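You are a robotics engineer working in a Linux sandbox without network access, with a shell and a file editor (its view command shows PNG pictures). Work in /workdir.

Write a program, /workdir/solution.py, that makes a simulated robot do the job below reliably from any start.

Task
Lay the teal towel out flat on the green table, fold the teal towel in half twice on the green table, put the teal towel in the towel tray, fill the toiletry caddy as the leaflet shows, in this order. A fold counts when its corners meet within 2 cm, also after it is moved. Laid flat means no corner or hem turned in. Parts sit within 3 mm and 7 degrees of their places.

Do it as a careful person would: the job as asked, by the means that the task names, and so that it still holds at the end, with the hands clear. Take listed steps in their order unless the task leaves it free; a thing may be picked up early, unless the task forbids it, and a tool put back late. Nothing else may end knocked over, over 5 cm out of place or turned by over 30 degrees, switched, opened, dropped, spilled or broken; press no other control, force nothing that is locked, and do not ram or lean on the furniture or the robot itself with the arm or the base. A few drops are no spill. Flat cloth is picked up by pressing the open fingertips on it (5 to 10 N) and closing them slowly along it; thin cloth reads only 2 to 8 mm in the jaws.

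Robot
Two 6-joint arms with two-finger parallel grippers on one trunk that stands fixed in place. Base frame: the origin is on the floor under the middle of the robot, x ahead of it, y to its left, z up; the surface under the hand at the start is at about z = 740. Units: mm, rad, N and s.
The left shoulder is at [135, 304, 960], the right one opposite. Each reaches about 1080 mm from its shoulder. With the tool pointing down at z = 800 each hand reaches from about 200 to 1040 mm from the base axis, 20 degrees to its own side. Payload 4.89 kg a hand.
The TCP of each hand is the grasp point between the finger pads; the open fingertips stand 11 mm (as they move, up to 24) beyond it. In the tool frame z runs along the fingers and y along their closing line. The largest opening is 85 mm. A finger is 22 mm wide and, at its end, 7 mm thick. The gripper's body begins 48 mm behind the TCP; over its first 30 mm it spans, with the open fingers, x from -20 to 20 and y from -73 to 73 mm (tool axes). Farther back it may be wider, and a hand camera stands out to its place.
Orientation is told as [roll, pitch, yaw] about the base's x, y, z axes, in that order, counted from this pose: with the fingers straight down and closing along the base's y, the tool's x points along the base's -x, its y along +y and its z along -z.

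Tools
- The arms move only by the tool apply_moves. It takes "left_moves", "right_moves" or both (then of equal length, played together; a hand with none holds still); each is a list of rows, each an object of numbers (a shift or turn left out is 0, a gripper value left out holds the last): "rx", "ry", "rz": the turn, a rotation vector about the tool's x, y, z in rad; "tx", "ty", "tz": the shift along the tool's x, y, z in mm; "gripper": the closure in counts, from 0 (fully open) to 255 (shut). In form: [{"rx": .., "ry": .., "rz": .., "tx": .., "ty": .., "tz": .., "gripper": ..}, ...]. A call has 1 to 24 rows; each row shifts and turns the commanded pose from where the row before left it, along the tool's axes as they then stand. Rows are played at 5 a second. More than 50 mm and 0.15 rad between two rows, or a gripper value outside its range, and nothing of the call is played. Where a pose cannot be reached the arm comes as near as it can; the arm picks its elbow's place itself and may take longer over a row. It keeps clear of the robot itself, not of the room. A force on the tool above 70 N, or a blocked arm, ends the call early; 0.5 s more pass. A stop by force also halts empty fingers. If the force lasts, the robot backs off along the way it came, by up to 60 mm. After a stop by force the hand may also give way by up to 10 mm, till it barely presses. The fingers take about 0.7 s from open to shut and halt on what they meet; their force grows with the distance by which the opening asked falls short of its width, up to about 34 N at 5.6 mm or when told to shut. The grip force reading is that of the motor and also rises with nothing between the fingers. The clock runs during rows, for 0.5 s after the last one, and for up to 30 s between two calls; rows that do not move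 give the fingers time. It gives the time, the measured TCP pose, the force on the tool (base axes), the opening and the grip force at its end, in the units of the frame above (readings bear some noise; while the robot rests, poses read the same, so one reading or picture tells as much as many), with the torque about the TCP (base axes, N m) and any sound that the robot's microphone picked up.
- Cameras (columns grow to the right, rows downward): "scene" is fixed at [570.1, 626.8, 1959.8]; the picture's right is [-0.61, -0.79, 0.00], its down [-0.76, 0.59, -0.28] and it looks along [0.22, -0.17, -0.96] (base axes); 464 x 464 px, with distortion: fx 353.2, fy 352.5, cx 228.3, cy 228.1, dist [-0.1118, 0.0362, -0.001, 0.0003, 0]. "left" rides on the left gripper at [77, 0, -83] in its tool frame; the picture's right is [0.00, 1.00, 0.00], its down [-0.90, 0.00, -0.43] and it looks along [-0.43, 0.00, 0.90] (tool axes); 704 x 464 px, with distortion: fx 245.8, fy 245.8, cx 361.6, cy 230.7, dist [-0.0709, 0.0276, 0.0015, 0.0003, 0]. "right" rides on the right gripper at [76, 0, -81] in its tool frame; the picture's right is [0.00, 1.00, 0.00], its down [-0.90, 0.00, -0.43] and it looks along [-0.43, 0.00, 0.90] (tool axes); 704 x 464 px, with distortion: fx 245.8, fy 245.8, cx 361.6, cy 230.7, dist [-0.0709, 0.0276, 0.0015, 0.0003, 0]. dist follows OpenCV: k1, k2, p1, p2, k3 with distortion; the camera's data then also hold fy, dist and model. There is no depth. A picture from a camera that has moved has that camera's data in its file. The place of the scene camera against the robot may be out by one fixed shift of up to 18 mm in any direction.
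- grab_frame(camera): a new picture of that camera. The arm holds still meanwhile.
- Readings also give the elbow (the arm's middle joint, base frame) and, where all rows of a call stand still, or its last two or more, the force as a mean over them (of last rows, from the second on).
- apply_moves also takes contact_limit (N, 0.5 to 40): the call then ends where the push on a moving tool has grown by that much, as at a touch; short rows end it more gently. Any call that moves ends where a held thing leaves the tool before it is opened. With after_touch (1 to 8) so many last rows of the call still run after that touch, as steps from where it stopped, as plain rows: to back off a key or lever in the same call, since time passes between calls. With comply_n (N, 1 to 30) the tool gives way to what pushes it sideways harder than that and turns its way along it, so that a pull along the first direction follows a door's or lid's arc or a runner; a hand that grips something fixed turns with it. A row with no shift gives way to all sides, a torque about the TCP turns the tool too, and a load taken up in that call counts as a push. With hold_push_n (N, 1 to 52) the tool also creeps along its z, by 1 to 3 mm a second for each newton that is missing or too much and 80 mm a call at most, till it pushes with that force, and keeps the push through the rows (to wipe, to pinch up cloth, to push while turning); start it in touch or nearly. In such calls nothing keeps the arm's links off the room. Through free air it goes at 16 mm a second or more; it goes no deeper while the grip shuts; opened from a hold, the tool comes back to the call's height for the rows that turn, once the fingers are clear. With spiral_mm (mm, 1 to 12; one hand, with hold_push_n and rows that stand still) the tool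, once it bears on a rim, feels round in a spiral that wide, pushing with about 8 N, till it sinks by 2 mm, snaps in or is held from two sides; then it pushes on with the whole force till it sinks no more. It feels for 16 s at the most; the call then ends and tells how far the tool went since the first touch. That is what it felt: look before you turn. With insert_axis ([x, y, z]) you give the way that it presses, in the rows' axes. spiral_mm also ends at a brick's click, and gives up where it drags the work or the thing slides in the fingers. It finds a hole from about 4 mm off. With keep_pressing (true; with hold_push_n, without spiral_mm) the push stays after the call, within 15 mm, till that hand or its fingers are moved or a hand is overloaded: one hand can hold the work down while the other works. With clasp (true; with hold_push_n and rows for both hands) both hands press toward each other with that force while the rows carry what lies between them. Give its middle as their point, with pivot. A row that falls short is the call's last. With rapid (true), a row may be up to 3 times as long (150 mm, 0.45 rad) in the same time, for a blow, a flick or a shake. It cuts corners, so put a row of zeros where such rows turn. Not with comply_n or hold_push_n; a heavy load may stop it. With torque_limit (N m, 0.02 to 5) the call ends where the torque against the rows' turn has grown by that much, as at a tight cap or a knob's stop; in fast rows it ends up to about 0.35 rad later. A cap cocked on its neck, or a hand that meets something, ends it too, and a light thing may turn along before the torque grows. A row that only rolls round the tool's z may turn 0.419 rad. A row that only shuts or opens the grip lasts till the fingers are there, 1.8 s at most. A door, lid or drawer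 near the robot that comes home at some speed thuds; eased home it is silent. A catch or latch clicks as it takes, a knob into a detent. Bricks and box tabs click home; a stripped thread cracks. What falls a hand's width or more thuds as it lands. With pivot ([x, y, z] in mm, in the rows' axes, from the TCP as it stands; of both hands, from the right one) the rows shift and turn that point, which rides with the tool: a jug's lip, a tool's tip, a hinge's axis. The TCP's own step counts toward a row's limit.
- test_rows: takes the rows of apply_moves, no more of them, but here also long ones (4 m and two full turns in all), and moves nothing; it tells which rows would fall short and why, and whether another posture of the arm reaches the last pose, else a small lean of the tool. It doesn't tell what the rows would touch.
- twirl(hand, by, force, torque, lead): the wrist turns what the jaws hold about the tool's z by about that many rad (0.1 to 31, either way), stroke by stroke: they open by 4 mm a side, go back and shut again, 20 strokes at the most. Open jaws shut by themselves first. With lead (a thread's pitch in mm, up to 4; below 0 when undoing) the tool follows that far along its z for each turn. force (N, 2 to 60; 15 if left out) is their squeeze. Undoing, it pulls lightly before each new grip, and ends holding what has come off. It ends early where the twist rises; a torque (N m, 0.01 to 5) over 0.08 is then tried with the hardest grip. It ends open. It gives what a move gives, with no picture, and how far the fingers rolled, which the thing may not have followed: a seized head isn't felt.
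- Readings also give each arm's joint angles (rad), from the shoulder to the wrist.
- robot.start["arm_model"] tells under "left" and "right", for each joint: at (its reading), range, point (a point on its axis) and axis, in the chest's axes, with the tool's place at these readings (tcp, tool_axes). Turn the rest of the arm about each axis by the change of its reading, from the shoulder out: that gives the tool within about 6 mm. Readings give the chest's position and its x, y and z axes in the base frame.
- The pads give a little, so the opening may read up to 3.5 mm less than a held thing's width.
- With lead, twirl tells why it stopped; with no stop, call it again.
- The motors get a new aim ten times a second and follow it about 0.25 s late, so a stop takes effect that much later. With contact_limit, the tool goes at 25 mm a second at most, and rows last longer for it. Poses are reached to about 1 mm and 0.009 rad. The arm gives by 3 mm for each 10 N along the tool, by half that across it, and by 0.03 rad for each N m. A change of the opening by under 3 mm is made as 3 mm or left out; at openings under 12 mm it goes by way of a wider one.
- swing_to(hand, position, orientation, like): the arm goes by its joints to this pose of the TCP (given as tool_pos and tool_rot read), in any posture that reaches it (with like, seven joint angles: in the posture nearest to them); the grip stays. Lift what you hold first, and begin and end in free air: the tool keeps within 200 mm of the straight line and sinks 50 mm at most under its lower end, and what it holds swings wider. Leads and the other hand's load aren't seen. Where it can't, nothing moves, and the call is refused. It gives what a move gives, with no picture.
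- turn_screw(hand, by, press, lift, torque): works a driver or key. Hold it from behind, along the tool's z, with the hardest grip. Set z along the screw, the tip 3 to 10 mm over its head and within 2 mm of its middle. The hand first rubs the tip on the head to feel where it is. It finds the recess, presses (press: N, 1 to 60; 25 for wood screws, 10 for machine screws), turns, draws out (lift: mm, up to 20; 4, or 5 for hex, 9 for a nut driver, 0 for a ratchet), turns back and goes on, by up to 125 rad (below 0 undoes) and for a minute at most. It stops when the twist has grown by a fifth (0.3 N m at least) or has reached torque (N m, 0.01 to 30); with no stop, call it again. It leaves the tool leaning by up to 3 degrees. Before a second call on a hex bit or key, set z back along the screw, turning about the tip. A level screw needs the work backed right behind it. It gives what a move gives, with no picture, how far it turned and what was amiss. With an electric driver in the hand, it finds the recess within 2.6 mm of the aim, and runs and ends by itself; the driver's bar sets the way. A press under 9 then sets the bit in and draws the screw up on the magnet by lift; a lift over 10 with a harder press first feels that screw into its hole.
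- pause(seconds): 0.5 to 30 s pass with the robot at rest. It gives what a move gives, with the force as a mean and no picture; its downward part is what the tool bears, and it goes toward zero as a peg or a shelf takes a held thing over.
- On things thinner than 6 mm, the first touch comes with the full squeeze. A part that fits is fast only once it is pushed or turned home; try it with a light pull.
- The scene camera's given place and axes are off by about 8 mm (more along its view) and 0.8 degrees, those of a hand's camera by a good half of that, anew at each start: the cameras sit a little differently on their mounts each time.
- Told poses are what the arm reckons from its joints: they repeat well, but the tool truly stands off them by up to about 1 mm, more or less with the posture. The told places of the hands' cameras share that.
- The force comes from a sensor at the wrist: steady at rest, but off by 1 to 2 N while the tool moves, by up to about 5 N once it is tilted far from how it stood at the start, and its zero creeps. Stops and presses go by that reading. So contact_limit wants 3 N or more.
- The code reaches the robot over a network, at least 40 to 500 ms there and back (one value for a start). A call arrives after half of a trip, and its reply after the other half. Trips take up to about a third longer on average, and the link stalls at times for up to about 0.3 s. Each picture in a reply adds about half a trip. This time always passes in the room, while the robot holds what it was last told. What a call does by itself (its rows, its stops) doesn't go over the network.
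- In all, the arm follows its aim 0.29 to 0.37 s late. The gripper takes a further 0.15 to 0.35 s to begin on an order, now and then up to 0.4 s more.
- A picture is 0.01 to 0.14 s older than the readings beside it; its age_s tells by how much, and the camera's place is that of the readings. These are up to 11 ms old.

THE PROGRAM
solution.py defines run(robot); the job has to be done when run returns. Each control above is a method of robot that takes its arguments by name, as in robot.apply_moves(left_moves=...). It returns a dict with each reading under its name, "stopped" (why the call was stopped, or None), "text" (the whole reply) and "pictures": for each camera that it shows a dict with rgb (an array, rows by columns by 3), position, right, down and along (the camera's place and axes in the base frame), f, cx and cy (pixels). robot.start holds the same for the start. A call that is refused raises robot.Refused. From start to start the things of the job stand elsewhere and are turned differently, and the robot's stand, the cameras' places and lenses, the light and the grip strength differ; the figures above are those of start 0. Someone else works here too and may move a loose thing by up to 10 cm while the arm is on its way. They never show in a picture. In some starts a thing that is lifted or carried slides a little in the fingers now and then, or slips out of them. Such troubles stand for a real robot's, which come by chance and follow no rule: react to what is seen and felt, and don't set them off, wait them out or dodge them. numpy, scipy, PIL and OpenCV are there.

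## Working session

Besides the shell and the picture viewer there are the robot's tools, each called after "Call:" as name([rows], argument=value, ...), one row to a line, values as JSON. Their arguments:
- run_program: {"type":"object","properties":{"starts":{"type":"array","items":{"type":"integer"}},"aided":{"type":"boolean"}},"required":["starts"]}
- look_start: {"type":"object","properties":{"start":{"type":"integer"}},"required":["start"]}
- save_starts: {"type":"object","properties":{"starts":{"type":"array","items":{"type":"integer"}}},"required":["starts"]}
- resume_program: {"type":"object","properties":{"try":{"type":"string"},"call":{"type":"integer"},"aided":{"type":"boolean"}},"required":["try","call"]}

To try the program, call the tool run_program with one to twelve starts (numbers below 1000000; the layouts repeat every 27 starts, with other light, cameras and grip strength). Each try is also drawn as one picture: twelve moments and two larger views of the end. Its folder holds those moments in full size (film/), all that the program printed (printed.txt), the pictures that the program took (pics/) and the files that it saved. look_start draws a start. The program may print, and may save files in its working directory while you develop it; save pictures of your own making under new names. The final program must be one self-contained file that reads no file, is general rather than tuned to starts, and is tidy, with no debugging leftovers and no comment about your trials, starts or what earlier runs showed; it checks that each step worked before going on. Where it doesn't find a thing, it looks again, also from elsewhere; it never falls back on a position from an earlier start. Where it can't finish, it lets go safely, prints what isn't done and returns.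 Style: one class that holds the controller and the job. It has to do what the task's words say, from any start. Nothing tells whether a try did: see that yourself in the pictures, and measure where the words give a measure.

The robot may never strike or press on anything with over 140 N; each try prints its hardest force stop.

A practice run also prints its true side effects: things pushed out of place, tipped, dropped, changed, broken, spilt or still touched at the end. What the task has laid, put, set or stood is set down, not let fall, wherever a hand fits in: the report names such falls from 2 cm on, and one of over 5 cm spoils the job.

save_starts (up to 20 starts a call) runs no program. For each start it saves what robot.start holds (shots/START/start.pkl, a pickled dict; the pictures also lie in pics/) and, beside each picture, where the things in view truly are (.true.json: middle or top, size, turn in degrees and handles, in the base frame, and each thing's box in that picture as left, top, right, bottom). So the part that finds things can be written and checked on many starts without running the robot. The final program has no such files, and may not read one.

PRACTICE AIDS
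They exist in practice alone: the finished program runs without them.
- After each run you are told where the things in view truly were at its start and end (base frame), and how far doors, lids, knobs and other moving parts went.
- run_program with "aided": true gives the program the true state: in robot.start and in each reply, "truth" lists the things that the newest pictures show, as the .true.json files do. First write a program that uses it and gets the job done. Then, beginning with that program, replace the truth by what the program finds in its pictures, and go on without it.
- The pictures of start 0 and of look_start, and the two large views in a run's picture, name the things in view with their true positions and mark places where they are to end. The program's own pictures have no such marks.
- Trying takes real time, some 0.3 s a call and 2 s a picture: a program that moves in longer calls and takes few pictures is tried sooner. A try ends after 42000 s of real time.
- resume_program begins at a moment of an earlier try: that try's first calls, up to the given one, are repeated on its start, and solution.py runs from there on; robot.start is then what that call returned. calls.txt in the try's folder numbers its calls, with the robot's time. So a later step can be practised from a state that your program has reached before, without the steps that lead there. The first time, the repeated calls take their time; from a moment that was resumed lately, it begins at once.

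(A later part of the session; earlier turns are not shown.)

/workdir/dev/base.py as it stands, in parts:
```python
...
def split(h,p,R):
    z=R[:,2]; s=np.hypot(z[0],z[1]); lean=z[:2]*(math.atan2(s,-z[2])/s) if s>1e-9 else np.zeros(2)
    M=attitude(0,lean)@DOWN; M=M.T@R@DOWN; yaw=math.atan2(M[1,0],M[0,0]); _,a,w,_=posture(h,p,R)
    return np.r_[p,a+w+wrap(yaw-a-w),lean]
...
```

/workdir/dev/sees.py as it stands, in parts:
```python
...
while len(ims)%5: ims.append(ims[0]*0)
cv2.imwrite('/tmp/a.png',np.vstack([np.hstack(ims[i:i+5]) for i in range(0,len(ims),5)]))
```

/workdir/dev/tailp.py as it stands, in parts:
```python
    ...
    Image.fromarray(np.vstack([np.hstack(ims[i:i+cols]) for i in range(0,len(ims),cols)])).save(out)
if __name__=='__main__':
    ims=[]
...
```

Call:
run_program(starts=[23,25,3], aided=true)

```text
start 23: the program ran to its end; ended at 238 s after 127 calls; force stops 0; side effects: none; picture: runs/050_start23/film.png
truly, at the start (base frame, mm): teal towel middle [816.0, 455.0, 764.0], its own corners [[929.0, 457.0, 743.0], [792.0, 402.0, 742.0], [774.0, 332.0, 749.0], [836.0, 606.0, 746.0]], 26% lying open; green table top [958.0, 315.0, 740.0], turned -135.0 degrees; towel tray inside top [1072.0, 635.0, 746.0], turned -147.0 degrees; toiletry caddy middle [656.0, 150.0, 759.0], turned -135.0 degrees; shampoo bottle middle [630.0, 274.0, 787.0], turned 149.0 degrees; conditioner bottle middle [593.0, 222.0, 787.0], turned 15.0 degrees; shower gel bottle middle [447.0, 212.0, 787.0], turned -42.0 degrees; body lotion bottle middle [426.0, 294.0, 787.0], turned -151.0 degrees; soap dish middle [585.0, 333.0, 759.0], turned -135.0 degrees; lavender soap middle [535.0, 383.0, 758.0], turned -135.0 degrees; cotton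 bud pot middle [510.0, 243.0, 774.0], turned -137.0 degrees; pot lid middle [503.0, 318.0, 757.0], turned -57.0 degrees; lip balm tin middle [392.0, 246.0, 757.0], turned 146.0 degrees; toiletries board middle [580.0, 226.0, 744.0], turned -135.0 degrees
truly, at the end (base frame, mm): teal towel middle [816.0, 455.0, 764.0], its own corners [[929.0, 457.0, 743.0], [792.0, 402.0, 742.0], [774.0, 332.0, 749.0], [836.0, 606.0, 746.0]], 26% lying open; green table top [958.0, 315.0, 740.0], turned -135.0 degrees; towel tray inside top [1072.0, 635.0, 746.0], turned -147.0 degrees; toiletry caddy middle [656.0, 150.0, 759.0], turned -135.0 degrees; shampoo bottle middle [732.0, 176.0, 797.0], turned -137.0 degrees; conditioner bottle middle [593.0, 222.0, 787.0], turned 15.0 degrees; shower gel bottle middle [447.0, 212.0, 787.0], turned -42.0 degrees; body lotion bottle middle [426.0, 294.0, 787.0], turned -151.0 degrees; soap dish middle [585.0, 333.0, 759.0], turned -135.0 degrees; lavender soap middle [535.0, 383.0, 758.0], turned -135.0 degrees; cotton bud pot middle [510.0, 243.0, 774.0], turned -137.0 degrees; pot lid middle [503.0, 318.0, 757.0], turned -57.0 degrees; lip balm tin middle [586.0, 119.0, 770.0], turned 175.0 degrees
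RESULT faced shampoo 47 yaw -2.0
RESULT misplaced [] t231

start 25: the program ran to its end; ended at 235 s after 131 calls; force stops 0; side effects: none; picture: runs/050_start25/film.png
truly, at the start (base frame, mm): teal towel middle [851.0, 278.0, 764.0], its own corners [[964.0, 280.0, 743.0], [827.0, 225.0, 742.0], [810.0, 155.0, 749.0], [872.0, 429.0, 746.0]], 26% lying open; green table top [993.0, 138.0, 740.0], turned -135.0 degrees; towel tray inside top [1101.0, 547.0, 746.0], turned -156.0 degrees; toiletry caddy middle [692.0, -27.0, 759.0], turned -135.0 degrees; shampoo bottle middle [655.0, 103.0, 787.0], turned -31.0 degrees; conditioner bottle middle [531.0, -2.0, 787.0], turned -129.0 degrees; shower gel bottle middle [614.0, 51.0, 787.0], turned -135.0 degrees; body lotion bottle middle [508.0, 45.0, 787.0], turned -135.0 degrees; soap dish middle [620.0, 156.0, 759.0], turned -135.0 degrees; lavender soap middle [546.0, 212.0, 758.0], turned -33.0 degrees; cotton bud pot middle [564.0, 101.0, 774.0], turned -135.0 degrees; pot lid middle [515.0, 150.0, 757.0], turned -135.0 degrees; lip balm tin middle [443.0, 53.0, 757.0], turned 163.0 degrees; toiletries board middle [615.0, 50.0, 744.0], turned -135.0 degrees
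truly, at the end (base frame, mm): teal towel middle [851.0, 278.0, 764.0], its own corners [[964.0, 280.0, 743.0], [827.0, 225.0, 742.0], [810.0, 155.0, 749.0], [872.0, 429.0, 746.0]], 26% lying open; green table top [993.0, 138.0, 740.0], turned -135.0 degrees; towel tray inside top [1101.0, 547.0, 746.0], turned -156.0 degrees; toiletry caddy middle [692.0, -27.0, 759.0], turned -135.0 degrees; shampoo bottle middle [767.0, -1.0, 797.0], turned -135.0 degrees; conditioner bottle middle [531.0, -2.0, 787.0], turned -129.0 degrees; shower gel bottle middle [614.0, 51.0, 787.0], turned -135.0 degrees; body lotion bottle middle [508.0, 45.0, 787.0], turned -135.0 degrees; soap dish middle [620.0, 156.0, 759.0], turned -135.0 degrees; lavender soap middle [546.0, 212.0, 758.0], turned -33.0 degrees; cotton bud pot middle [564.0, 101.0, 774.0], turned -135.0 degrees; pot lid middle [515.0, 150.0, 757.0], turned -135.0 degrees; lip balm tin middle [622.0, -58.0, 770.0], turned 167.0 degrees
RESULT faced shampoo 47 yaw 0.0
RESULT misplaced [] t228

start 3: the program ran to its end; ended at 250 s after 128 calls; force stops 0; side effects: none; picture: runs/050_start3/film.png
truly, at the start (base frame, mm): teal towel middle [887.0, 242.0, 764.0], its own corners [[1000.0, 244.0, 743.0], [863.0, 189.0, 742.0], [845.0, 120.0, 749.0], [907.0, 394.0, 746.0]], 26% lying open; green table top [1029.0, 103.0, 740.0], turned -135.0 degrees; towel tray inside top [1122.0, 451.0, 746.0], turned -159.0 degrees; toiletry caddy middle [708.0, -75.0, 759.0], turned -137.0 degrees; shampoo bottle middle [692.0, 60.0, 787.0], turned -137.0 degrees; conditioner bottle middle [576.0, -24.0, 787.0], turned -43.0 degrees; shower gel bottle middle [655.0, 14.0, 787.0], turned -96.0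 degrees; body lotion bottle middle [528.0, 5.0, 787.0], turned -137.0 degrees; soap dish middle [645.0, 111.0, 759.0], turned -137.0 degrees; lavender soap middle [597.0, 163.0, 758.0], turned -137.0 degrees; cotton bud pot middle [587.0, 58.0, 774.0], turned -137.0 degrees; pot lid middle [539.0, 110.0, 757.0], turned -137.0 degrees; lip balm tin middle [504.0, 57.0, 760.0], turned -47.0 degrees; toiletries board middle [635.0, 5.0, 744.0], turned -137.0 degrees
truly, at the end (base frame, mm): teal towel middle [887.0, 242.0, 764.0], its own corners [[1000.0, 244.0, 743.0], [863.0, 189.0, 742.0], [845.0, 120.0, 749.0], [907.0, 394.0, 746.0]], 26% lying open; green table top [1029.0, 103.0, 740.0], turned -135.0 degrees; towel tray inside top [1122.0, 451.0, 746.0], turned -159.0 degrees; toiletry caddy middle [708.0, -75.0, 759.0], turned -137.0 degrees; shampoo bottle middle [785.0, -51.0, 797.0], turned -138.0 degrees; conditioner bottle middle [576.0, -24.0, 787.0], turned -43.0 degrees; shower gel bottle middle [655.0, 14.0, 787.0], turned -96.0 degrees; body lotion bottle middle [528.0, 5.0, 787.0], turned -137.0 degrees; soap dish middle [645.0, 111.0, 759.0], turned -137.0 degrees; lavender soap middle [597.0, 163.0, 758.0], turned -137.0 degrees; cotton bud pot middle [587.0, 58.0, 774.0], turned -137.0 degrees; pot lid middle [539.0, 110.0, 757.0], turned -137.0 degrees; lip balm tin middle [637.0, -103.0, 770.0], turned -19.0 degrees
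RESULT faced shampoo 47 yaw -1.0
RESULT misplaced [] t242
```

```bash
cd /workdir; for s in 23 25; do awk '/inspect lip balm/{f=1} /face shampoo/{f=0} f' runs/050_start$s/log.txt; grep "lip balm tin  \|shampoo   " runs/050_start$s/log.txt; done; cat src/*.py > solution.py; python3 -m py_compile solution.py; cp -r src src_051; grep -c "" solution.py
```

```text
#51 t95 inspect lip balm tin [390.4 244.  762.8   0. ]  (array([ -1.6,  -2. , -14.2]), 146.0, 27)
#56 t108   settle 3 [-0.1 -0.6  0.1]
#59 t112  take True check [-0.6  0.4] 0.58 at [-5.3 -4.3 14.4] open 34.4 27.0
#62 t117   caddy True 0.96 [-0.1  0.5  0.  -0. ]
#66 t124   settle 3 [-0.1  0.1 -0.1]
#67 t126  seat True foot over caddy top -11.1 xy [-0.3 -0.1] F [-0.1, 0.2, 0.6] open 34.4
  shampoo         [-0.1  0.4] [759.0, 836.0] yaw -2.0 tilt 0
  lip balm tin    [-0.6 -0.6] [759.0, 782.0] yaw -50.0 tilt 0
#55 t100 inspect lip balm tin [441.5  51.5 762.8  -0. ]  (array([ -1.5,  -1.5, -15.2]), 163.0, 27)
#59 t110   settle 3 [ 0.3 -0.5  0.1]
#62 t114  take True check [ 0.1 -0.1] 0.67 at [-4.7 -4.6 14.1] open 34.0 18.1
#65 t118   caddy True 0.99 [-0.2 -0.2  0.   0. ]
#69 t124   settle 3 [-0.8  0.6 -0. ]
#71 t128  seat True foot over caddy top -10.9 xy [0.9 0.1] F [-0.7, 0.3, 6.2] open 34.0
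  shampoo         [ 0.6 -0.4] [759.0, 836.0] yaw 0.0 tilt 0
  lip balm tin    [-0.6 -0.6] [759.0, 782.0] yaw -58.0 tilt 0
1594
```

Call:
run_program(starts=[108,109,110,111,112,113,114,115,116,117,118,119])

```text
start 108: the program ran to its end; ended at 1075 s after 512 calls; force stops 0; side effects: none; picture: runs/051_start108/film.png
truly, at the start (base frame, mm): teal towel middle [816.0, 455.0, 764.0], its own corners [[929.0, 457.0, 743.0], [792.0, 402.0, 742.0], [774.0, 332.0, 749.0], [836.0, 606.0, 746.0]], 26% lying open; green table top [958.0, 315.0, 740.0], turned -135.0 degrees; towel tray inside top [1087.0, 709.0, 746.0], turned -140.0 degrees; toiletry caddy middle [656.0, 150.0, 759.0], turned -135.0 degrees; shampoo bottle middle [634.0, 284.0, 787.0], turned -135.0 degrees; conditioner bottle middle [497.0, 162.0, 787.0], turned -157.0 degrees; shower gel bottle middle [578.0, 228.0, 787.0], turned -135.0 degrees; body lotion bottle middle [460.0, 209.0, 787.0], turned -175.0 degrees; soap dish middle [585.0, 333.0, 759.0], turned -135.0 degrees; lavender soap middle [535.0, 383.0, 758.0], turned -135.0 degrees; cotton bud pot middle [533.0, 260.0, 774.0], turned -112.0 degrees; pot lid middle [456.0, 320.0, 757.0], turned -138.0 degrees; lip balm tin middle [399.0, 268.0, 760.0], turned -82.0 degrees; toiletries board middle [580.0, 226.0, 744.0], turned -135.0 degrees
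truly, at the end (base frame, mm): teal towel middle [1060.0, 728.0, 758.0], its own corners [[944.0, 750.0, 766.0], [930.0, 740.0, 760.0], [935.0, 737.0, 754.0], [944.0, 736.0, 749.0]], 27% lying open; green table top [958.0, 315.0, 740.0], turned -135.0 degrees; towel tray inside top [1087.0, 709.0, 746.0], turned -140.0 degrees; toiletry caddy middle [656.0, 150.0, 759.0], turned -135.0 degrees; shampoo bottle middle [731.0, 176.0, 797.0], turned -134.0 degrees; conditioner bottle middle [698.0, 142.0, 797.0], turned -134.0 degrees; shower gel bottle middle [664.0, 108.0, 797.0], turned -134.0 degrees; body lotion bottle middle [630.0, 75.0, 797.0], turned -133.0 degrees; soap dish middle [679.0, 212.0, 769.0], turned -135.0 degrees; lavender soap middle [678.0, 213.0, 781.0], turned -135.0 degrees; cotton bud pot middle [627.0, 160.0, 784.0], turned -111.0 degrees; pot lid middle [627.0, 160.0, 810.0], turned -137.0 degrees; lip balm tin middle [586.0, 119.0, 770.0], turned -82.0 degrees

start 109: the program ran to its end; ended at 970 s after 474 calls; force stops 0; side effects: none; picture: runs/051_start109/film.png
truly, at the start (base frame, mm): teal towel middle [851.0, 278.0, 765.0], its own corners [[964.0, 280.0, 743.0], [827.0, 225.0, 742.0], [810.0, 155.0, 750.0], [864.0, 405.0, 777.0]], 26% lying open; green table top [993.0, 138.0, 740.0], turned -135.0 degrees; towel tray inside top [1042.0, 469.0, 746.0], turned -111.0 degrees; toiletry caddy middle [656.0, -51.0, 759.0], turned -134.0 degrees; shampoo bottle middle [670.0, 107.0, 787.0], turned -135.0 degrees; conditioner bottle middle [558.0, -5.0, 787.0], turned -135.0 degrees; shower gel bottle middle [600.0, 67.0, 787.0], turned 122.0 degrees; body lotion bottle middle [506.0, 14.0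, 787.0], turned 58.0 degrees; soap dish middle [620.0, 156.0, 759.0], turned -135.0 degrees; lavender soap middle [571.0, 206.0, 758.0], turned -135.0 degrees; cotton bud pot middle [554.0, 105.0, 774.0], turned 158.0 degrees; pot lid middle [515.0, 150.0, 757.0], turned -135.0 degrees; lip balm tin middle [453.0, 126.0, 760.0], turned 142.0 degrees; toiletries board middle [615.0, 50.0, 744.0], turned -135.0 degrees
truly, at the end (base frame, mm): teal towel middle [1007.0, 464.0, 757.0], its own corners [[892.0, 429.0, 767.0], [891.0, 415.0, 762.0], [893.0, 417.0, 755.0], [893.0, 425.0, 750.0]], 27% lying open; green table top [993.0, 138.0, 740.0], turned -135.0 degrees; towel tray inside top [1042.0, 469.0, 746.0], turned -111.0 degrees; toiletry caddy middle [656.0, -51.0, 759.0], turned -134.0 degrees; shampoo bottle middle [731.0, -24.0, 797.0], turned -135.0 degrees; conditioner bottle middle [698.0, -59.0, 797.0], turned -135.0 degrees; shower gel bottle middle [665.0, -92.0, 797.0], turned -136.0 degrees; body lotion bottle middle [631.0, -126.0, 797.0], turned -135.0 degrees; soap dish middle [680.0, 11.0, 769.0], turned -134.0 degrees; lavender soap middle [680.0, 12.0, 781.0], turned -134.0 degrees; cotton bud pot middle [628.0, -41.0, 784.0], turned 158.0 degrees; pot lid middle [628.0, -41.0, 810.0], turned -135.0 degrees; lip balm tin middle [587.0, -83.0, 770.0], turned 145.0 degrees

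start 110: the program ran to its end; ended at 5501 s after 2078 calls; force stops 0; side effects: none; picture: runs/051_start110/film.png
truly, at the start (base frame, mm): teal towel middle [887.0, 243.0, 764.0], its own corners [[1000.0, 244.0, 743.0], [863.0, 190.0, 742.0], [845.0, 120.0, 749.0], [907.0, 394.0, 746.0]], 26% lying open; green table top [1029.0, 103.0, 740.0], turned -135.0 degrees; towel tray inside top [1074.0, 487.0, 746.0], turned -141.0 degrees; toiletry caddy middle [668.0, -135.0, 759.0], turned 63.0 degrees; shampoo bottle middle [705.0, 72.0, 787.0], turned -135.0 degrees; conditioner bottle middle [749.0, 25.0, 787.0], turned -22.0 degrees; shower gel bottle middle [649.0, 16.0, 787.0], turned -135.0 degrees; body lotion bottle middle [561.0, 10.0, 787.0], turned 180.0 degrees; soap dish middle [655.0, 121.0, 759.0], turned -135.0 degrees; lavender soap middle [606.0, 171.0, 758.0], turned -135.0 degrees; cotton bud pot middle [600.0, 65.0, 774.0], turned -135.0 degrees; pot lid middle [537.0, 123.0, 757.0], turned -161.0 degrees; lip balm tin middle [470.0, 59.0, 760.0], turned 90.0 degrees; toiletries board middle [651.0, 14.0, 744.0], turned -135.0 degrees
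truly, at the end (base frame, mm): teal towel middle [1039.0, 491.0, 760.0], its own corners [[928.0, 528.0, 749.0], [927.0, 506.0, 751.0], [921.0, 506.0, 760.0], [924.0, 514.0, 783.0]], 26% lying open; green table top [1029.0, 103.0, 740.0], turned -135.0 degrees; towel tray inside top [1074.0, 487.0, 746.0], turned -141.0 degrees; toiletry caddy middle [668.0, -135.0, 759.0], turned 63.0 degrees; shampoo bottle middle [705.0, 72.0, 787.0], turned -135.0 degrees; conditioner bottle middle [749.0, 25.0, 787.0], turned -22.0 degrees; shower gel bottle middle [649.0, 16.0, 787.0], turned -135.0 degrees; body lotion bottle middle [561.0, 10.0, 787.0], turned 180.0 degrees; soap dish middle [655.0, 121.0, 759.0], turned -135.0 degrees; lavender soap middle [606.0, 171.0, 758.0], turned -135.0 degrees; cotton bud pot middle [600.0, 65.0, 774.0], turned -135.0 degrees; pot lid middle [537.0, 123.0, 757.0], turned -161.0 degrees; lip balm tin middle [470.0, 59.0, 760.0], turned 90.0 degrees
Trying again: the fingers did not catch the towel.
Trying again: the towel slipped from the fingers.
Trying again: the fingers did not catch the towel.
Folding again: the corners lie 19 mm apart.
Trying again: the towel slipped from the fingers.
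Trying again: the towel slipped from the fingers.
Folding again: the corners lie 18 mm apart.
Trying again: the towel slipped from the fingers.
Trying again: the fingers did not catch the towel.
Trying again: the fingers did not catch the towel.
Trying again: the towel did not slide as far as it should.
Folding again: a corner is hidden.
Trying again: the fingers did not catch the towel.
Folding again: the corners lie 19 mm apart.
Folding again: the corners lie 26 mm apart.
Trying again: the towel did not slide as far as it should.
Folding again: the corners lie 20 mm apart.
Trying again: the fingers did not catch the towel.
Trying again: the towel did not slide as far as it should.
Folding again: the corners lie 26 mm apart.
Trying again: the towel slipped from the fingers.
Trying again: the fingers did not catch the towel.
Folding again: a corner is hidden.
Stopped: the towel does not lie folded in its tray. Not done: laying out, folding and putting away the towel; filling the caddy

start 111: the program ran to its end; ended at 892 s after 458 calls; force stops 0; side effects: none; picture: runs/051_start111/film.png
truly, at the start (base frame, mm): teal towel middle [887.0, 243.0, 764.0], its own corners [[1000.0, 244.0, 743.0], [863.0, 190.0, 742.0], [845.0, 120.0, 749.0], [907.0, 394.0, 746.0]], 26% lying open; green table top [1029.0, 103.0, 740.0], turned -135.0 degrees; towel tray inside top [1122.0, 451.0, 746.0], turned -159.0 degrees; toiletry caddy middle [708.0, -74.0, 759.0], turned -137.0 degrees; shampoo bottle middle [692.0, 60.0, 787.0], turned -137.0 degrees; conditioner bottle middle [576.0, -24.0, 787.0], turned -43.0 degrees; shower gel bottle middle [655.0, 14.0, 787.0], turned -96.0 degrees; body lotion bottle middle [528.0, 5.0, 787.0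], turned -137.0 degrees; soap dish middle [645.0, 112.0, 759.0], turned -137.0 degrees; lavender soap middle [597.0, 163.0, 758.0], turned -137.0 degrees; cotton bud pot middle [587.0, 58.0, 774.0], turned -137.0 degrees; pot lid middle [539.0, 110.0, 757.0], turned -137.0 degrees; lip balm tin middle [504.0, 57.0, 760.0], turned -47.0 degrees; toiletries board middle [635.0, 5.0, 744.0], turned -137.0 degrees
truly, at the end (base frame, mm): teal towel middle [1103.0, 479.0, 757.0], its own corners [[996.0, 534.0, 769.0], [987.0, 533.0, 762.0], [992.0, 531.0, 754.0], [1001.0, 538.0, 749.0]], 27% lying open; green table top [1029.0, 103.0, 740.0], turned -135.0 degrees; towel tray inside top [1122.0, 451.0, 746.0], turned -159.0 degrees; toiletry caddy middle [708.0, -75.0, 759.0], turned -137.0 degrees; shampoo bottle middle [784.0, -52.0, 797.0], turned -137.0 degrees; conditioner bottle middle [749.0, -84.0, 797.0], turned -140.0 degrees; shower gel bottle middle [714.0, -116.0, 797.0], turned -137.0 degrees; body lotion bottle middle [678.0, -150.0, 797.0], turned -139.0 degrees; soap dish middle [734.0, -14.0, 769.0], turned -138.0 degrees; lavender soap middle [735.0, -14.0, 781.0], turned -138.0 degrees; cotton bud pot middle [679.0, -64.0, 784.0], turned -140.0 degrees; pot lid middle [679.0, -64.0, 810.0], turned -140.0 degrees; lip balm tin middle [636.0, -104.0, 770.0], turned -19.0 degrees

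start 112: the program ran to its end; ended at 2857 s after 1214 calls; force stops 0; side effects: none; picture: runs/051_start112/film.png
truly, at the start (base frame, mm): teal towel middle [816.0, 455.0, 764.0], its own corners [[929.0, 456.0, 743.0], [792.0, 402.0, 742.0], [774.0, 332.0, 749.0], [836.0, 606.0, 746.0]], 26% lying open; green table top [958.0, 315.0, 740.0], turned -135.0 degrees; towel tray inside top [1087.0, 659.0, 746.0], turned -109.0 degrees; toiletry caddy middle [656.0, 150.0, 759.0], turned -135.0 degrees; shampoo bottle middle [634.0, 284.0, 787.0], turned -135.0 degrees; conditioner bottle middle [517.0, 190.0, 787.0], turned 6.0 degrees; shower gel bottle middle [572.0, 245.0, 787.0], turned 152.0 degrees; body lotion bottle middle [473.0, 221.0, 787.0], turned -135.0 degrees; soap dish middle [585.0, 333.0, 759.0], turned -135.0 degrees; lavender soap middle [535.0, 383.0, 758.0], turned -135.0 degrees; cotton bud pot middle [529.0, 277.0, 774.0], turned -135.0 degrees; pot lid middle [473.0, 320.0, 757.0], turned -89.0 degrees; lip balm tin middle [397.0, 259.0, 760.0], turned 82.0 degrees; toiletries board middle [580.0, 226.0, 744.0], turned -135.0 degrees
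truly, at the end (base frame, mm): teal towel middle [1055.0, 654.0, 758.0], its own corners [[939.0, 603.0, 755.0], [942.0, 613.0, 750.0], [946.0, 611.0, 767.0], [940.0, 602.0, 760.0]], 26% lying open; green table top [958.0, 315.0, 740.0], turned -135.0 degrees; towel tray inside top [1087.0, 659.0, 746.0], turned -109.0 degrees; toiletry caddy middle [656.0, 150.0, 759.0], turned -135.0 degrees; shampoo bottle middle [732.0, 175.0, 797.0], turned -134.0 degrees; conditioner bottle middle [698.0, 141.0, 797.0], turned -134.0 degrees; shower gel bottle middle [664.0, 107.0, 797.0], turned -135.0 degrees; body lotion bottle middle [630.0, 74.0, 797.0], turned -135.0 degrees; soap dish middle [679.0, 212.0, 769.0], turned -135.0 degrees; lavender soap middle [679.0, 212.0, 781.0], turned -135.0 degrees; cotton bud pot middle [627.0, 159.0, 784.0], turned -135.0 degrees; pot lid middle [627.0, 159.0, 810.0], turned -89.0 degrees; lip balm tin middle [586.0, 118.0, 770.0], turned 81.0 degrees
Folding again: the outline after fold 2 is not neat.
Trying again: the towel slipped from the fingers.
Folding again: a corner is hidden.
Trying again: the fingers caught only one layer.
Folding again: a corner is hidden.
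Trying again: the towel slipped from the fingers.
Trying again: the towel slipped from the fingers.

start 113: the program ran to its end; ended at 1748 s after 784 calls; force stops 0; side effects: none; picture: runs/051_start113/film.png
truly, at the start (base frame, mm): teal towel middle [887.0, 242.0, 764.0], its own corners [[1000.0, 244.0, 743.0], [863.0, 189.0, 742.0], [845.0, 120.0, 749.0], [907.0, 394.0, 746.0]], 26% lying open; green table top [1029.0, 103.0, 740.0], turned -135.0 degrees; towel tray inside top [1095.0, 444.0, 746.0], turned -165.0 degrees; toiletry caddy middle [727.0, -62.0, 759.0], turned -135.0 degrees; shampoo bottle middle [658.0, 7.0, 787.0], turned -121.0 degrees; conditioner bottle middle [612.0, -31.0, 787.0], turned -45.0 degrees; shower gel bottle middle [531.0, -77.0, 755.0], turned 135.0 degrees; body lotion bottle middle [544.0, 9.0, 787.0], turned -135.0 degrees; soap dish middle [655.0, 121.0, 759.0], turned -135.0 degrees; lavender soap middle [591.0, 157.0, 758.0], turned -45.0 degrees; cotton bud pot middle [594.0, 41.0, 774.0], turned -24.0 degrees; pot lid middle [533.0, 129.0, 757.0], turned -48.0 degrees; lip balm tin middle [484.0, 61.0, 760.0], turned -81.0 degrees; toiletries board middle [651.0, 14.0, 744.0], turned -135.0 degrees
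truly, at the end (base frame, mm): teal towel middle [1073.0, 466.0, 757.0], its own corners [[967.0, 528.0, 757.0], [973.0, 536.0, 752.0], [979.0, 538.0, 771.0], [965.0, 533.0, 763.0]], 27% lying open; green table top [1029.0, 103.0, 740.0], turned -135.0 degrees; towel tray inside top [1095.0, 444.0, 746.0], turned -165.0 degrees; toiletry caddy middle [727.0, -62.0, 759.0], turned -135.0 degrees; shampoo bottle middle [803.0, -35.0, 797.0], turned -136.0 degrees; conditioner bottle middle [769.0, -69.0, 797.0], turned -136.0 degrees; shower gel bottle middle [735.0, -104.0, 797.0], turned -135.0 degrees; body lotion bottle middle [700.0, -138.0, 797.0], turned -134.0 degrees; soap dish middle [750.0, 0.0, 769.0], turned -135.0 degrees; lavender soap middle [750.0, -1.0, 781.0], turned -135.0 degrees; cotton bud pot middle [698.0, -53.0, 784.0], turned -24.0 degrees; pot lid middle [698.0, -53.0, 810.0], turned -94.0 degrees; lip balm tin middle [658.0, -94.0, 770.0], turned -81.0 degrees
Folding again: the outline after fold 2 is not neat.

start 114: the program ran to its end; ended at 2547 s after 1132 calls; force stops 0; side effects: none; picture: runs/051_start114/film.png
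truly, at the start (base frame, mm): teal towel middle [887.0, 242.0, 764.0], its own corners [[1000.0, 244.0, 743.0], [863.0, 189.0, 742.0], [845.0, 120.0, 749.0], [907.0, 394.0, 746.0]], 26% lying open; green table top [1029.0, 103.0, 740.0], turned -135.0 degrees; towel tray inside top [1108.0, 447.0, 746.0], turned -144.0 degrees; toiletry caddy middle [727.0, -62.0, 759.0], turned -135.0 degrees; shampoo bottle middle [694.0, 84.0, 787.0], turned -37.0 degrees; conditioner bottle middle [625.0, -30.0, 787.0], turned 155.0 degrees; shower gel bottle middle [649.0, 16.0, 787.0], turned -135.0 degrees; body lotion bottle middle [537.0, 1.0, 787.0], turned -6.0 degrees; soap dish middle [655.0, 121.0, 759.0], turned -135.0 degrees; lavender soap middle [606.0, 170.0, 758.0], turned -135.0 degrees; cotton bud pot middle [600.0, 65.0, 774.0], turned -135.0 degrees; pot lid middle [550.0, 115.0, 757.0], turned -135.0 degrees; lip balm tin middle [482.0, 37.0, 760.0], turned -28.0 degrees; toiletries board middle [651.0, 14.0, 744.0], turned -135.0 degrees
truly, at the end (base frame, mm): teal towel middle [1078.0, 462.0, 758.0], its own corners [[953.0, 486.0, 765.0], [960.0, 495.0, 771.0], [965.0, 492.0, 751.0], [960.0, 481.0, 756.0]], 27% lying open; green table top [1029.0, 103.0, 740.0], turned -135.0 degrees; towel tray inside top [1108.0, 447.0, 746.0], turned -144.0 degrees; toiletry caddy middle [728.0, -62.0, 759.0], turned -135.0 degrees; shampoo bottle middle [804.0, -35.0, 797.0], turned -136.0 degrees; conditioner bottle middle [770.0, -69.0, 797.0], turned -134.0 degrees; shower gel bottle middle [736.0, -103.0, 797.0], turned -135.0 degrees; body lotion bottle middle [702.0, -137.0, 797.0], turned -138.0 degrees; soap dish middle [750.0, 0.0, 769.0], turned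 -135.0 degrees; lavender soap middle [751.0, 0.0, 781.0], turned -135.0 degrees; cotton bud pot middle [699.0, -53.0, 784.0], turned -135.0 degrees; pot lid middle [699.0, -53.0, 810.0], turned -135.0 degrees; lip balm tin middle [658.0, -93.0, 770.0], turned -28.0 degrees
Folding again: the corners lie 20 mm apart.
Folding again: the corners lie 21 mm apart.
Trying again: the fingers did not catch the towel.
Folding again: the corners lie 21 mm apart.

start 115: the program ran to its end; ended at 1181 s after 549 calls; force stops 0; side effects: none; picture: runs/051_start115/film.png
truly, at the start (base frame, mm): teal towel middle [816.0, 455.0, 764.0], its own corners [[929.0, 457.0, 743.0], [792.0, 402.0, 742.0], [774.0, 332.0, 749.0], [836.0, 606.0, 746.0]], 26% lying open; green table top [958.0, 315.0, 740.0], turned -135.0 degrees; towel tray inside top [1061.0, 731.0, 746.0], turned -135.0 degrees; toiletry caddy middle [651.0, 150.0, 759.0], turned -133.0 degrees; shampoo bottle middle [625.0, 282.0, 787.0], turned -133.0 degrees; conditioner bottle middle [494.0, 172.0, 787.0], turned -76.0 degrees; shower gel bottle middle [563.0, 243.0, 787.0], turned -153.0 degrees; body lotion bottle middle [466.0, 215.0, 787.0], turned -133.0 degrees; soap dish middle [574.0, 330.0, 759.0], turned -133.0 degrees; lavender soap middle [523.0, 378.0, 758.0], turned -133.0 degrees; cotton bud pot middle [520.0, 273.0, 774.0], turned -133.0 degrees; pot lid middle [455.0, 313.0, 757.0], turned -53.0 degrees; lip balm tin middle [415.0, 263.0, 760.0], turned -133.0 degrees; toiletries board middle [572.0, 223.0, 744.0], turned -133.0 degrees
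truly, at the end (base frame, mm): teal towel middle [1033.0, 744.0, 758.0], its own corners [[906.0, 748.0, 754.0], [915.0, 748.0, 749.0], [916.0, 754.0, 767.0], [907.0, 742.0, 759.0]], 26% lying open; green table top [958.0, 315.0, 740.0], turned -135.0 degrees; towel tray inside top [1061.0, 731.0, 746.0], turned -135.0 degrees; toiletry caddy middle [650.0, 149.0, 759.0], turned -133.0 degrees; shampoo bottle middle [724.0, 178.0, 797.0], turned -133.0 degrees; conditioner bottle middle [691.0, 143.0, 797.0], turned -133.0 degrees; shower gel bottle middle [659.0, 109.0, 797.0], turned -134.0 degrees; body lotion bottle middle [626.0, 73.0, 797.0], turned -133.0 degrees; soap dish middle [672.0, 211.0, 769.0], turned -133.0 degrees; lavender soap middle [671.0, 212.0, 781.0], turned -134.0 degrees; cotton bud pot middle [620.0, 157.0, 784.0], turned -132.0 degrees; pot lid middle [621.0, 157.0, 810.0], turned -53.0 degrees; lip balm tin middle [580.0, 116.0, 770.0], turned -101.0 degrees
Trying again: the fingers did not catch the towel.

start 116: the program ran to its end; ended at 1674 s after 802 calls; force stops 0; side effects: none; picture: runs/051_start116/film.png
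truly, at the start (base frame, mm): teal towel middle [816.0, 455.0, 764.0], its own corners [[929.0, 457.0, 743.0], [792.0, 402.0, 742.0], [774.0, 332.0, 749.0], [836.0, 606.0, 746.0]], 26% lying open; green table top [958.0, 315.0, 740.0], turned -135.0 degrees; towel tray inside top [1064.0, 716.0, 746.0], turned -140.0 degrees; toiletry caddy middle [656.0, 150.0, 759.0], turned -135.0 degrees; shampoo bottle middle [634.0, 284.0, 787.0], turned -135.0 degrees; conditioner bottle middle [512.0, 190.0, 787.0], turned 63.0 degrees; shower gel bottle middle [578.0, 228.0, 787.0], turned -135.0 degrees; body lotion bottle middle [473.0, 221.0, 787.0], turned -135.0 degrees; soap dish middle [585.0, 333.0, 759.0], turned -135.0 degrees; lavender soap middle [535.0, 383.0, 758.0], turned -135.0 degrees; cotton bud pot middle [529.0, 277.0, 774.0], turned -135.0 degrees; pot lid middle [479.0, 327.0, 757.0], turned -135.0 degrees; lip balm tin middle [404.0, 283.0, 760.0], turned 127.0 degrees; toiletries board middle [580.0, 226.0, 744.0], turned -135.0 degrees
truly, at the end (base frame, mm): teal towel middle [1036.0, 735.0, 758.0], its own corners [[912.0, 741.0, 754.0], [920.0, 744.0, 749.0], [918.0, 752.0, 766.0], [907.0, 745.0, 760.0]], 27% lying open; green table top [958.0, 315.0, 740.0], turned -135.0 degrees; towel tray inside top [1064.0, 716.0, 746.0], turned -140.0 degrees; toiletry caddy middle [656.0, 150.0, 759.0], turned -135.0 degrees; shampoo bottle middle [731.0, 176.0, 797.0], turned -133.0 degrees; conditioner bottle middle [698.0, 141.0, 797.0], turned -136.0 degrees; shower gel bottle middle [664.0, 109.0, 797.0], turned -135.0 degrees; body lotion bottle middle [630.0, 74.0, 797.0], turned -135.0 degrees; soap dish middle [679.0, 212.0, 769.0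], turned -135.0 degrees; lavender soap middle [535.0, 383.0, 758.0], turned -135.0 degrees; cotton bud pot middle [628.0, 159.0, 784.0], turned -131.0 degrees; pot lid middle [628.0, 158.0, 810.0], turned -157.0 degrees; lip balm tin middle [587.0, 118.0, 770.0], turned 127.0 degrees
Trying again: a corner of the towel is not where it should be.
Folding again: the outline after fold 1 is not neat.
Stopped: the soap was not found. Not done: filling the caddy

start 117: the program ran to its end; ended at 810 s after 355 calls; force stops 0; side effects: none; picture: runs/051_start117/film.png
truly, at the start (base frame, mm): teal towel middle [851.0, 349.0, 764.0], its own corners [[964.0, 350.0, 743.0], [827.0, 296.0, 742.0], [810.0, 226.0, 749.0], [872.0, 500.0, 746.0]], 26% lying open; green table top [993.0, 209.0, 740.0], turned -135.0 degrees; towel tray inside top [1063.0, 575.0, 746.0], turned -137.0 degrees; toiletry caddy middle [670.0, -3.0, 759.0], turned 135.0 degrees; shampoo bottle middle [670.0, 178.0, 787.0], turned -135.0 degrees; conditioner bottle middle [430.0, 167.0, 787.0], turned -70.0 degrees; shower gel bottle middle [614.0, 122.0, 787.0], turned -135.0 degrees; body lotion bottle middle [518.0, 103.0, 787.0], turned -35.0 degrees; soap dish middle [620.0, 227.0, 759.0], turned -135.0 degrees; lavender soap middle [571.0, 277.0, 758.0], turned -135.0 degrees; cotton bud pot middle [564.0, 171.0, 774.0], turned -135.0 degrees; pot lid middle [506.0, 235.0, 757.0], turned 156.0 degrees; lip balm tin middle [465.0, 124.0, 760.0], turned 33.0 degrees; toiletries board middle [615.0, 120.0, 744.0], turned -135.0 degrees
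truly, at the end (base frame, mm): teal towel middle [1036.0, 587.0, 757.0], its own corners [[914.0, 597.0, 768.0], [910.0, 588.0, 761.0], [914.0, 587.0, 755.0], [917.0, 599.0, 750.0]], 27% lying open; green table top [993.0, 209.0, 740.0], turned -135.0 degrees; towel tray inside top [1063.0, 575.0, 746.0], turned -137.0 degrees; toiletry caddy middle [670.0, -4.0, 759.0], turned 135.0 degrees; shampoo bottle middle [697.0, -79.0, 797.0], turned 134.0 degrees; conditioner bottle middle [663.0, -46.0, 797.0], turned 136.0 degrees; shower gel bottle middle [5.0, -228.0, 61.0], turned 33.0 degrees; body lotion bottle middle [518.0, 103.0, 787.0], turned -35.0 degrees; soap dish middle [620.0, 227.0, 759.0], turned -135.0 degrees; lavender soap middle [571.0, 277.0, 758.0], turned -135.0 degrees; cotton bud pot middle [564.0, 171.0, 774.0], turned -135.0 degrees; pot lid middle [506.0, 235.0, 757.0], turned 156.0 degrees; lip balm tin middle [465.0, 124.0, 760.0], turned 33.0 degrees
Stopped: the shower gel was not found. Not done: filling the caddy

start 118: the program ran to its end; ended at 3070 s after 1296 calls; force stops 0; side effects: none; picture: runs/051_start118/film.png
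truly, at the start (base frame, mm): teal towel middle [887.0, 242.0, 764.0], its own corners [[1000.0, 244.0, 743.0], [863.0, 189.0, 742.0], [845.0, 120.0, 749.0], [907.0, 394.0, 746.0]], 26% lying open; green table top [1029.0, 103.0, 740.0], turned -135.0 degrees; towel tray inside top [1077.0, 473.0, 746.0], turned -145.0 degrees; toiletry caddy middle [730.0, -61.0, 759.0], turned -134.0 degrees; shampoo bottle middle [706.0, 73.0, 787.0], turned -134.0 degrees; conditioner bottle middle [598.0, -13.0, 787.0], turned 146.0 degrees; shower gel bottle middle [666.0, 35.0, 787.0], turned -106.0 degrees; body lotion bottle middle [523.0, 8.0, 787.0], turned -13.0 degrees; soap dish middle [656.0, 122.0, 759.0], turned -134.0 degrees; lavender soap middle [606.0, 170.0, 758.0], turned -134.0 degrees; cotton bud pot middle [601.0, 65.0, 774.0], turned -134.0 degrees; pot lid middle [551.0, 114.0, 757.0], turned -134.0 degrees; lip balm tin middle [496.0, 57.0, 760.0], turned -134.0 degrees; toiletries board middle [652.0, 15.0, 744.0], turned -134.0 degrees
truly, at the end (base frame, mm): teal towel middle [1054.0, 489.0, 757.0], its own corners [[943.0, 521.0, 769.0], [927.0, 514.0, 762.0], [929.0, 515.0, 753.0], [940.0, 510.0, 749.0]], 26% lying open; green table top [1029.0, 103.0, 740.0], turned -135.0 degrees; towel tray inside top [1077.0, 473.0, 746.0], turned -145.0 degrees; toiletry caddy middle [730.0, -61.0, 759.0], turned -134.0 degrees; shampoo bottle middle [805.0, -33.0, 797.0], turned -134.0 degrees; conditioner bottle middle [771.0, -69.0, 797.0], turned -136.0 degrees; shower gel bottle middle [738.0, -102.0, 797.0], turned -135.0 degrees; body lotion bottle middle [704.0, -137.0, 797.0], turned -132.0 degrees; soap dish middle [753.0, 1.0, 769.0],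 turned -134.0 degrees; lavender soap middle [752.0, 1.0, 781.0], turned -134.0 degrees; cotton bud pot middle [700.0, -51.0, 784.0], turned -133.0 degrees; pot lid middle [700.0, -51.0, 810.0], turned -135.0 degrees; lip balm tin middle [660.0, -93.0, 770.0], turned -134.0 degrees
Folding again: the corners lie 18 mm apart.
Folding again: the corners lie 30 mm apart.
Folding again: the corners lie 21 mm apart.
Trying again: the towel slipped from the fingers.
Folding again: the corners lie 19 mm apart.
Trying again: the towel slipped from the fingers.

start 119: the program ran to its end; ended at 3945 s after 1446 calls; force stops 1, the hardest at 70 N; side effects: gs towel on the floor; picture: runs/051_start119/film.png
truly, at the start (base frame, mm): teal towel middle [816.0, 455.0, 764.0], its own corners [[929.0, 456.0, 743.0], [792.0, 402.0, 742.0], [774.0, 332.0, 749.0], [836.0, 606.0, 746.0]], 26% lying open; green table top [958.0, 315.0, 740.0], turned -135.0 degrees; towel tray inside top [1066.0, 690.0, 746.0], turned -113.0 degrees; toiletry caddy middle [639.0, 138.0, 759.0], turned -140.0 degrees; shampoo bottle middle [618.0, 246.0, 787.0], turned 109.0 degrees; conditioner bottle middle [508.0, 172.0, 787.0], turned -140.0 degrees; shower gel bottle middle [569.0, 223.0, 787.0], turned -140.0 degrees; body lotion bottle middle [467.0, 261.0, 787.0], turned 103.0 degrees; soap dish middle [585.0, 327.0, 759.0], turned -140.0 degrees; lavender soap middle [523.0, 391.0, 758.0], turned -1.0 degrees; cotton bud pot middle [524.0, 277.0, 774.0], turned -140.0 degrees; pot lid middle [479.0, 331.0, 757.0], turned -140.0 degrees; lip balm tin middle [421.0, 295.0, 760.0], turned -13.0 degrees; toiletries board middle [570.0, 221.0, 744.0], turned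 -140.0 degrees
truly, at the end (base frame, mm): teal towel middle [391.0, -203.0, 12.0], its own corners [[501.0, -117.0, 14.0], [531.0, -184.0, 6.0], [314.0, -361.0, 4.0], [389.0, -300.0, 16.0]], 38% lying open; green table top [958.0, 315.0, 740.0], turned -135.0 degrees; towel tray inside top [1066.0, 690.0, 746.0], turned -113.0 degrees; toiletry caddy middle [639.0, 138.0, 759.0], turned -140.0 degrees; shampoo bottle middle [618.0, 246.0, 787.0], turned 108.0 degrees; conditioner bottle middle [508.0, 172.0, 787.0], turned -140.0 degrees; shower gel bottle middle [569.0, 223.0, 787.0], turned -140.0 degrees; body lotion bottle middle [467.0, 261.0, 787.0], turned 103.0 degrees; soap dish middle [585.0, 327.0, 759.0], turned -140.0 degrees; lavender soap middle [523.0, 391.0, 758.0], turned -2.0 degrees; cotton bud pot middle [524.0, 277.0, 774.0], turned -140.0 degrees; pot lid middle [479.0, 331.0, 757.0], turned -140.0 degrees; lip balm tin middle [421.0, 295.0, 760.0], turned -13.0 degrees
Trying again: the fingers caught only one layer.
Folding again: the corners lie 18 mm apart.
Trying again: the towel slipped from the fingers.
Folding again: the corners lie 35 mm apart.
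Trying again: the towel slipped from the fingers.
Trying again: the towel slipped from the fingers.
Trying again: the towel slipped from the fingers.
Trying again: the towel slipped from the fingers.
Trying again: the towel slipped from the fingers.
Folding again: a corner is hidden.
Stopped: the towel was not found. Not done: laying out, folding and putting away the towel; filling the caddy
```

```bash
cd /workdir; ls runs/051_start117; tail -70 runs/051_start117/calls.txt | cut -c1-200; ls runs/051_start117/pics | tail -5; cat dev/replay.py
```

```text
calls.txt
film
film.png
pics
printed.txt
solution.py
286 647.4 s apply_moves
287 649.2 s apply_moves
288 649.5 s grab_frame
289 653.2 s apply_moves
290 653.5 s grab_frame
291 657.3 s apply_moves
292 657.5 s grab_frame
293 661.3 s apply_moves
294 661.6 s grab_frame
295 663.0 s apply_moves
296 665.1 s apply_moves
297 665.3 s grab_frame
298 669.1 s apply_moves
299 669.3 s grab_frame
300 673.1 s apply_moves
301 673.4 s grab_frame
302 677.1 s apply_moves
303 677.4 s grab_frame
304 681.4 s apply_moves
305 683.1 s apply_moves
306 684.5 s apply_moves
307 686.0 s apply_moves
308 686.3 s grab_frame
309 688.9 s apply_moves
310 690.9 s apply_moves
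311 692.6 s apply_moves
312 695.6 s apply_moves
313 695.9 s grab_frame
314 697.9 s apply_moves
315 699.3 s apply_moves
316 701.8 s apply_moves
317 702.0 s grab_frame
318 705.8 s apply_moves
319 706.0 s grab_frame
320 709.8 s apply_moves
321 710.1 s grab_frame
322 718.1 s apply_moves
323 718.3 s grab_frame
324 721.9 s apply_moves
325 722.1 s grab_frame
326 725.7 s apply_moves
327 726.0 s grab_frame
328 728.7 s apply_moves
329 729.0 s grab_frame
330 736.8 s apply_moves
331 737.0 s grab_frame
332 740.6 s apply_moves
333 740.8 s grab_frame
334 744.4 s apply_moves
335 744.6 s grab_frame
336 747.8 s apply_moves
337 748.0 s grab_frame
338 759.3 s apply_moves
339 759.6 s grab_frame
340 763.1 s apply_moves
341 763.4 s grab_frame
342 766.9 s apply_moves
343 767.2 s grab_frame
344 770.7 s apply_moves
345 771.0 s grab_frame
346 784.3 s apply_moves
347 784.6 s grab_frame
348 788.1 s apply_moves
349 788.4 s grab_frame
350 791.9 s apply_moves
351 792.2 s grab_frame
352 796.1 s apply_moves
353 796.4 s grab_frame
354 808.6 s apply_moves
355 809.9 s apply_moves
398_left.png
400_left.json
400_left.png
402_left.json
402_left.png
# offline views from a try's pictures:  k,view=open_try('032_start16'); view(call)
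import sys,json,pickle,zlib,glob,os,numpy as np,cv2
from PIL import Image
exec(''.join(open(f).read() for f in sorted(glob.glob('/workdir/src/[0-8]*.py'))))
np.set_printoptions(precision=1,suppress=True,linewidth=200)
def open_try(name):
    d='/workdir/runs/'+name
    pics=[os.path.basename(f)[:-4] for f in sorted(glob.glob(d+'/pics/*.png')) if not os.path.basename(f).startswith('000')]
    calls=[int(l.split()[0]) for l in open(d+'/calls.txt') if 'grab_frame' in l]
    class R: start={}
    k=Housekeeper(R); k.__dict__.update(pickle.loads(zlib.decompress(open(d+'/state.bin','rb').read()))); k.last_seen={PARTS[i]:x for i,x in k.last_seen.items()}
    def view(call,opening=85):
        p=pics[max(i for i,c in enumerate(calls) if c<=call)]; j=json.load(open(f'{d}/pics/{p}.json')); cam=p.split('_')[1]
        j={a:np.array(b) if isinstance(b,list) else b for a,b in j.items()}; j['rgb']=np.array(Image.open(f'{d}/pics/{p}.png').convert('RGB'))
        A=np.array([-.9*j['down']-.43*j['along'],j['right'],-.43*j['down']+.9*j['along']]).T; u,_,v=np.linalg.svd(A); A=u@v
        k.reading={cam+'_tool_pos':j['position']-A@(77,0,-83),cam+'_tool_rot':Rotation.from_matrix(A@TOOL_DOWN).as_euler('xyz'),cam+'_opening':opening}
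        R.grab_frame=staticmethod(lambda camera:{'pictures':{camera:j}})
        return k.look(cam)
    return k,view
```

View /workdir/runs/051_start117/film.png

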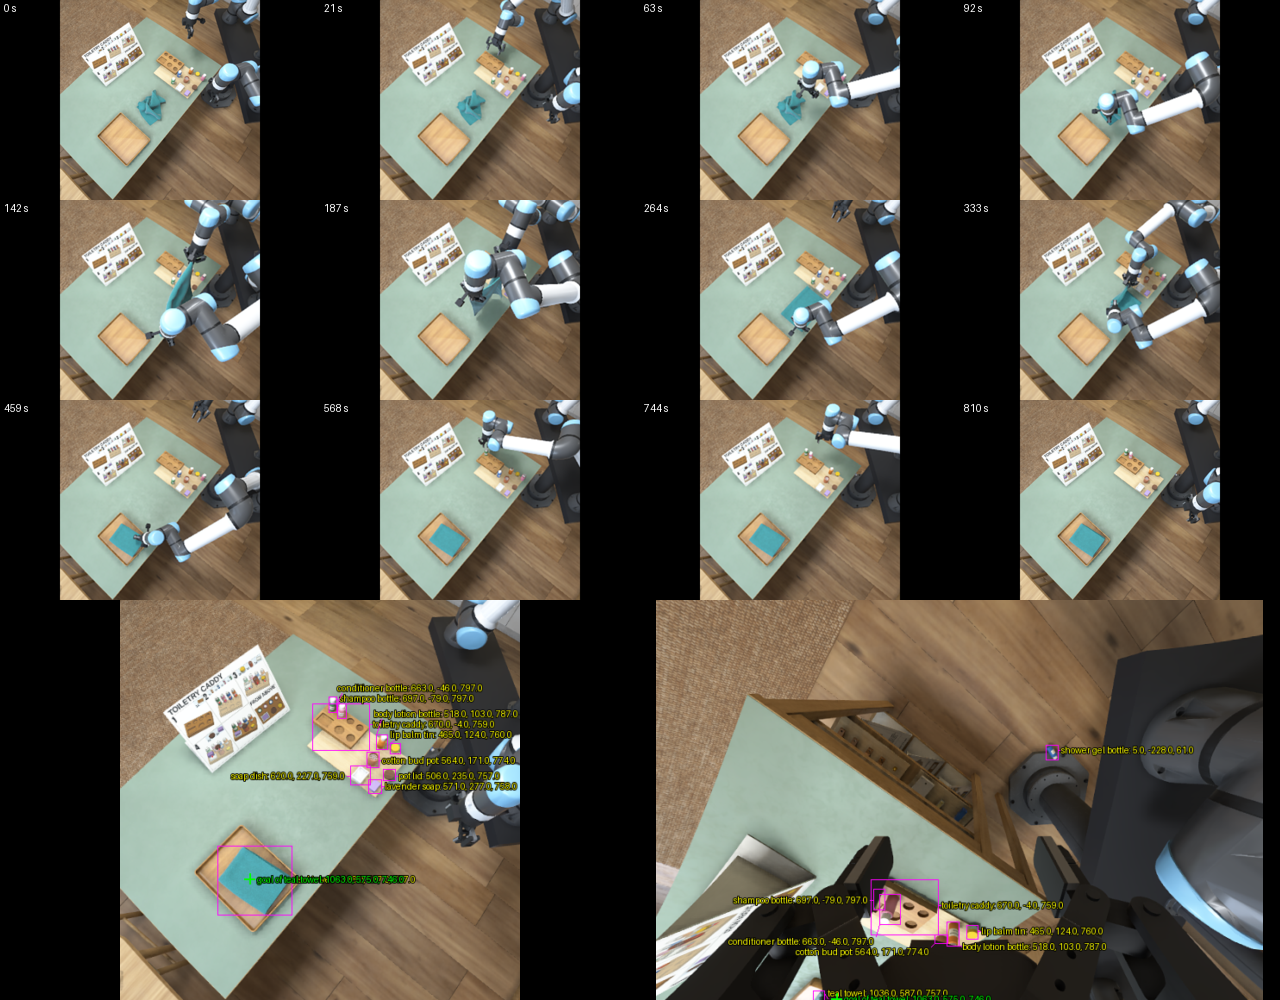

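```bash
cd /workdir; cat > dev/pv.py <<'E'
# contact sheet of a try's pictures by call number: pv.py RUN first last [cols] [scale]
import sys,glob,os,cv2,numpy as np
def pics(name):
    d='/workdir/runs/'+name
    P=sorted((f for f in glob.glob(d+'/pics/*.png') if not os.path.basename(f).startswith('000')),key=lambda f:int(os.path.basename(f).split('_')[0]))
    C=[(int(l.split()[0]),float(l.split()[1])) for l in open(d+'/calls.txt') if 'grab_frame' in l]
    assert len(P)==len(C),(len(P),len(C)); return [(c,t,p) for (c,t),p in zip(C,P)]
if __name__=='__main__':
    a,b=map(int,sys.argv[2:4]); cols=int(sys.argv[4]) if len(sys.argv)>4 else 3; sc=float(sys.argv[5]) if len(sys.argv)>5 else .7
    I=[]
    for c,t,p in pics(sys.argv[1]):
        if a<=c<=b:
            im=cv2.resize(cv2.imread(p),(int(704*sc),int(464*sc)),interpolation=cv2.INTER_AREA); cv2.putText(im,'%d t%d %s'%(c,t,p.split('_')[-1][0]),(4,18),0,.6,(0,255,255),2); I.append(im)
    while len(I)%cols: I.append(I[0]*0)
    cv2.imwrite('/tmp/a.png',np.vstack([np.hstack(I[i:i+cols]) for i in range(0,len(I),cols)]))
E
python3 dev/pv.py 051_start117 301 321 3 .7; cat runs/051_start117/printed.txt; tail -42 runs/051_start119/calls.txt | awk '{printf "%s:%s%s ",$1,$2,substr($4,1,1)}'; grep -v "apply_moves$\|grab_frame$" runs/051_start119/calls.txt | head
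```

```text
Stopped: the shower gel was not found. Not done: filling the caddy
1405:3844.9a 1406:3849.3a 1407:3854.4a 1408:3856.2a 1409:3857.8a 1410:3862.9a 1411:3863.0g 1412:3864.8a 1413:3865.0g 1414:3869.0a 1415:3870.9a 1416:3873.2a 1417:3880.9a 1418:3885.9a 1419:3888.8a 1420:3890.0a 1421:3891.2a 1422:3896.8a 1423:3896.9g 1424:3900.6a 1425:3903.6a 1426:3905.2a 1427:3909.0a 1428:3911.8a 1429:3912.0g 1430:3914.2a 1431:3914.4g 1432:3916.8a 1433:3916.9g 1434:3919.2a 1435:3919.3g 1436:3921.6a 1437:3921.7g 1438:3927.6a 1439:3927.7g 1440:3931.4a 1441:3931.6g 1442:3933.8a 1443:3934.0g 1444:3936.8a 1445:3942.4a 1446:3944.7a 
```

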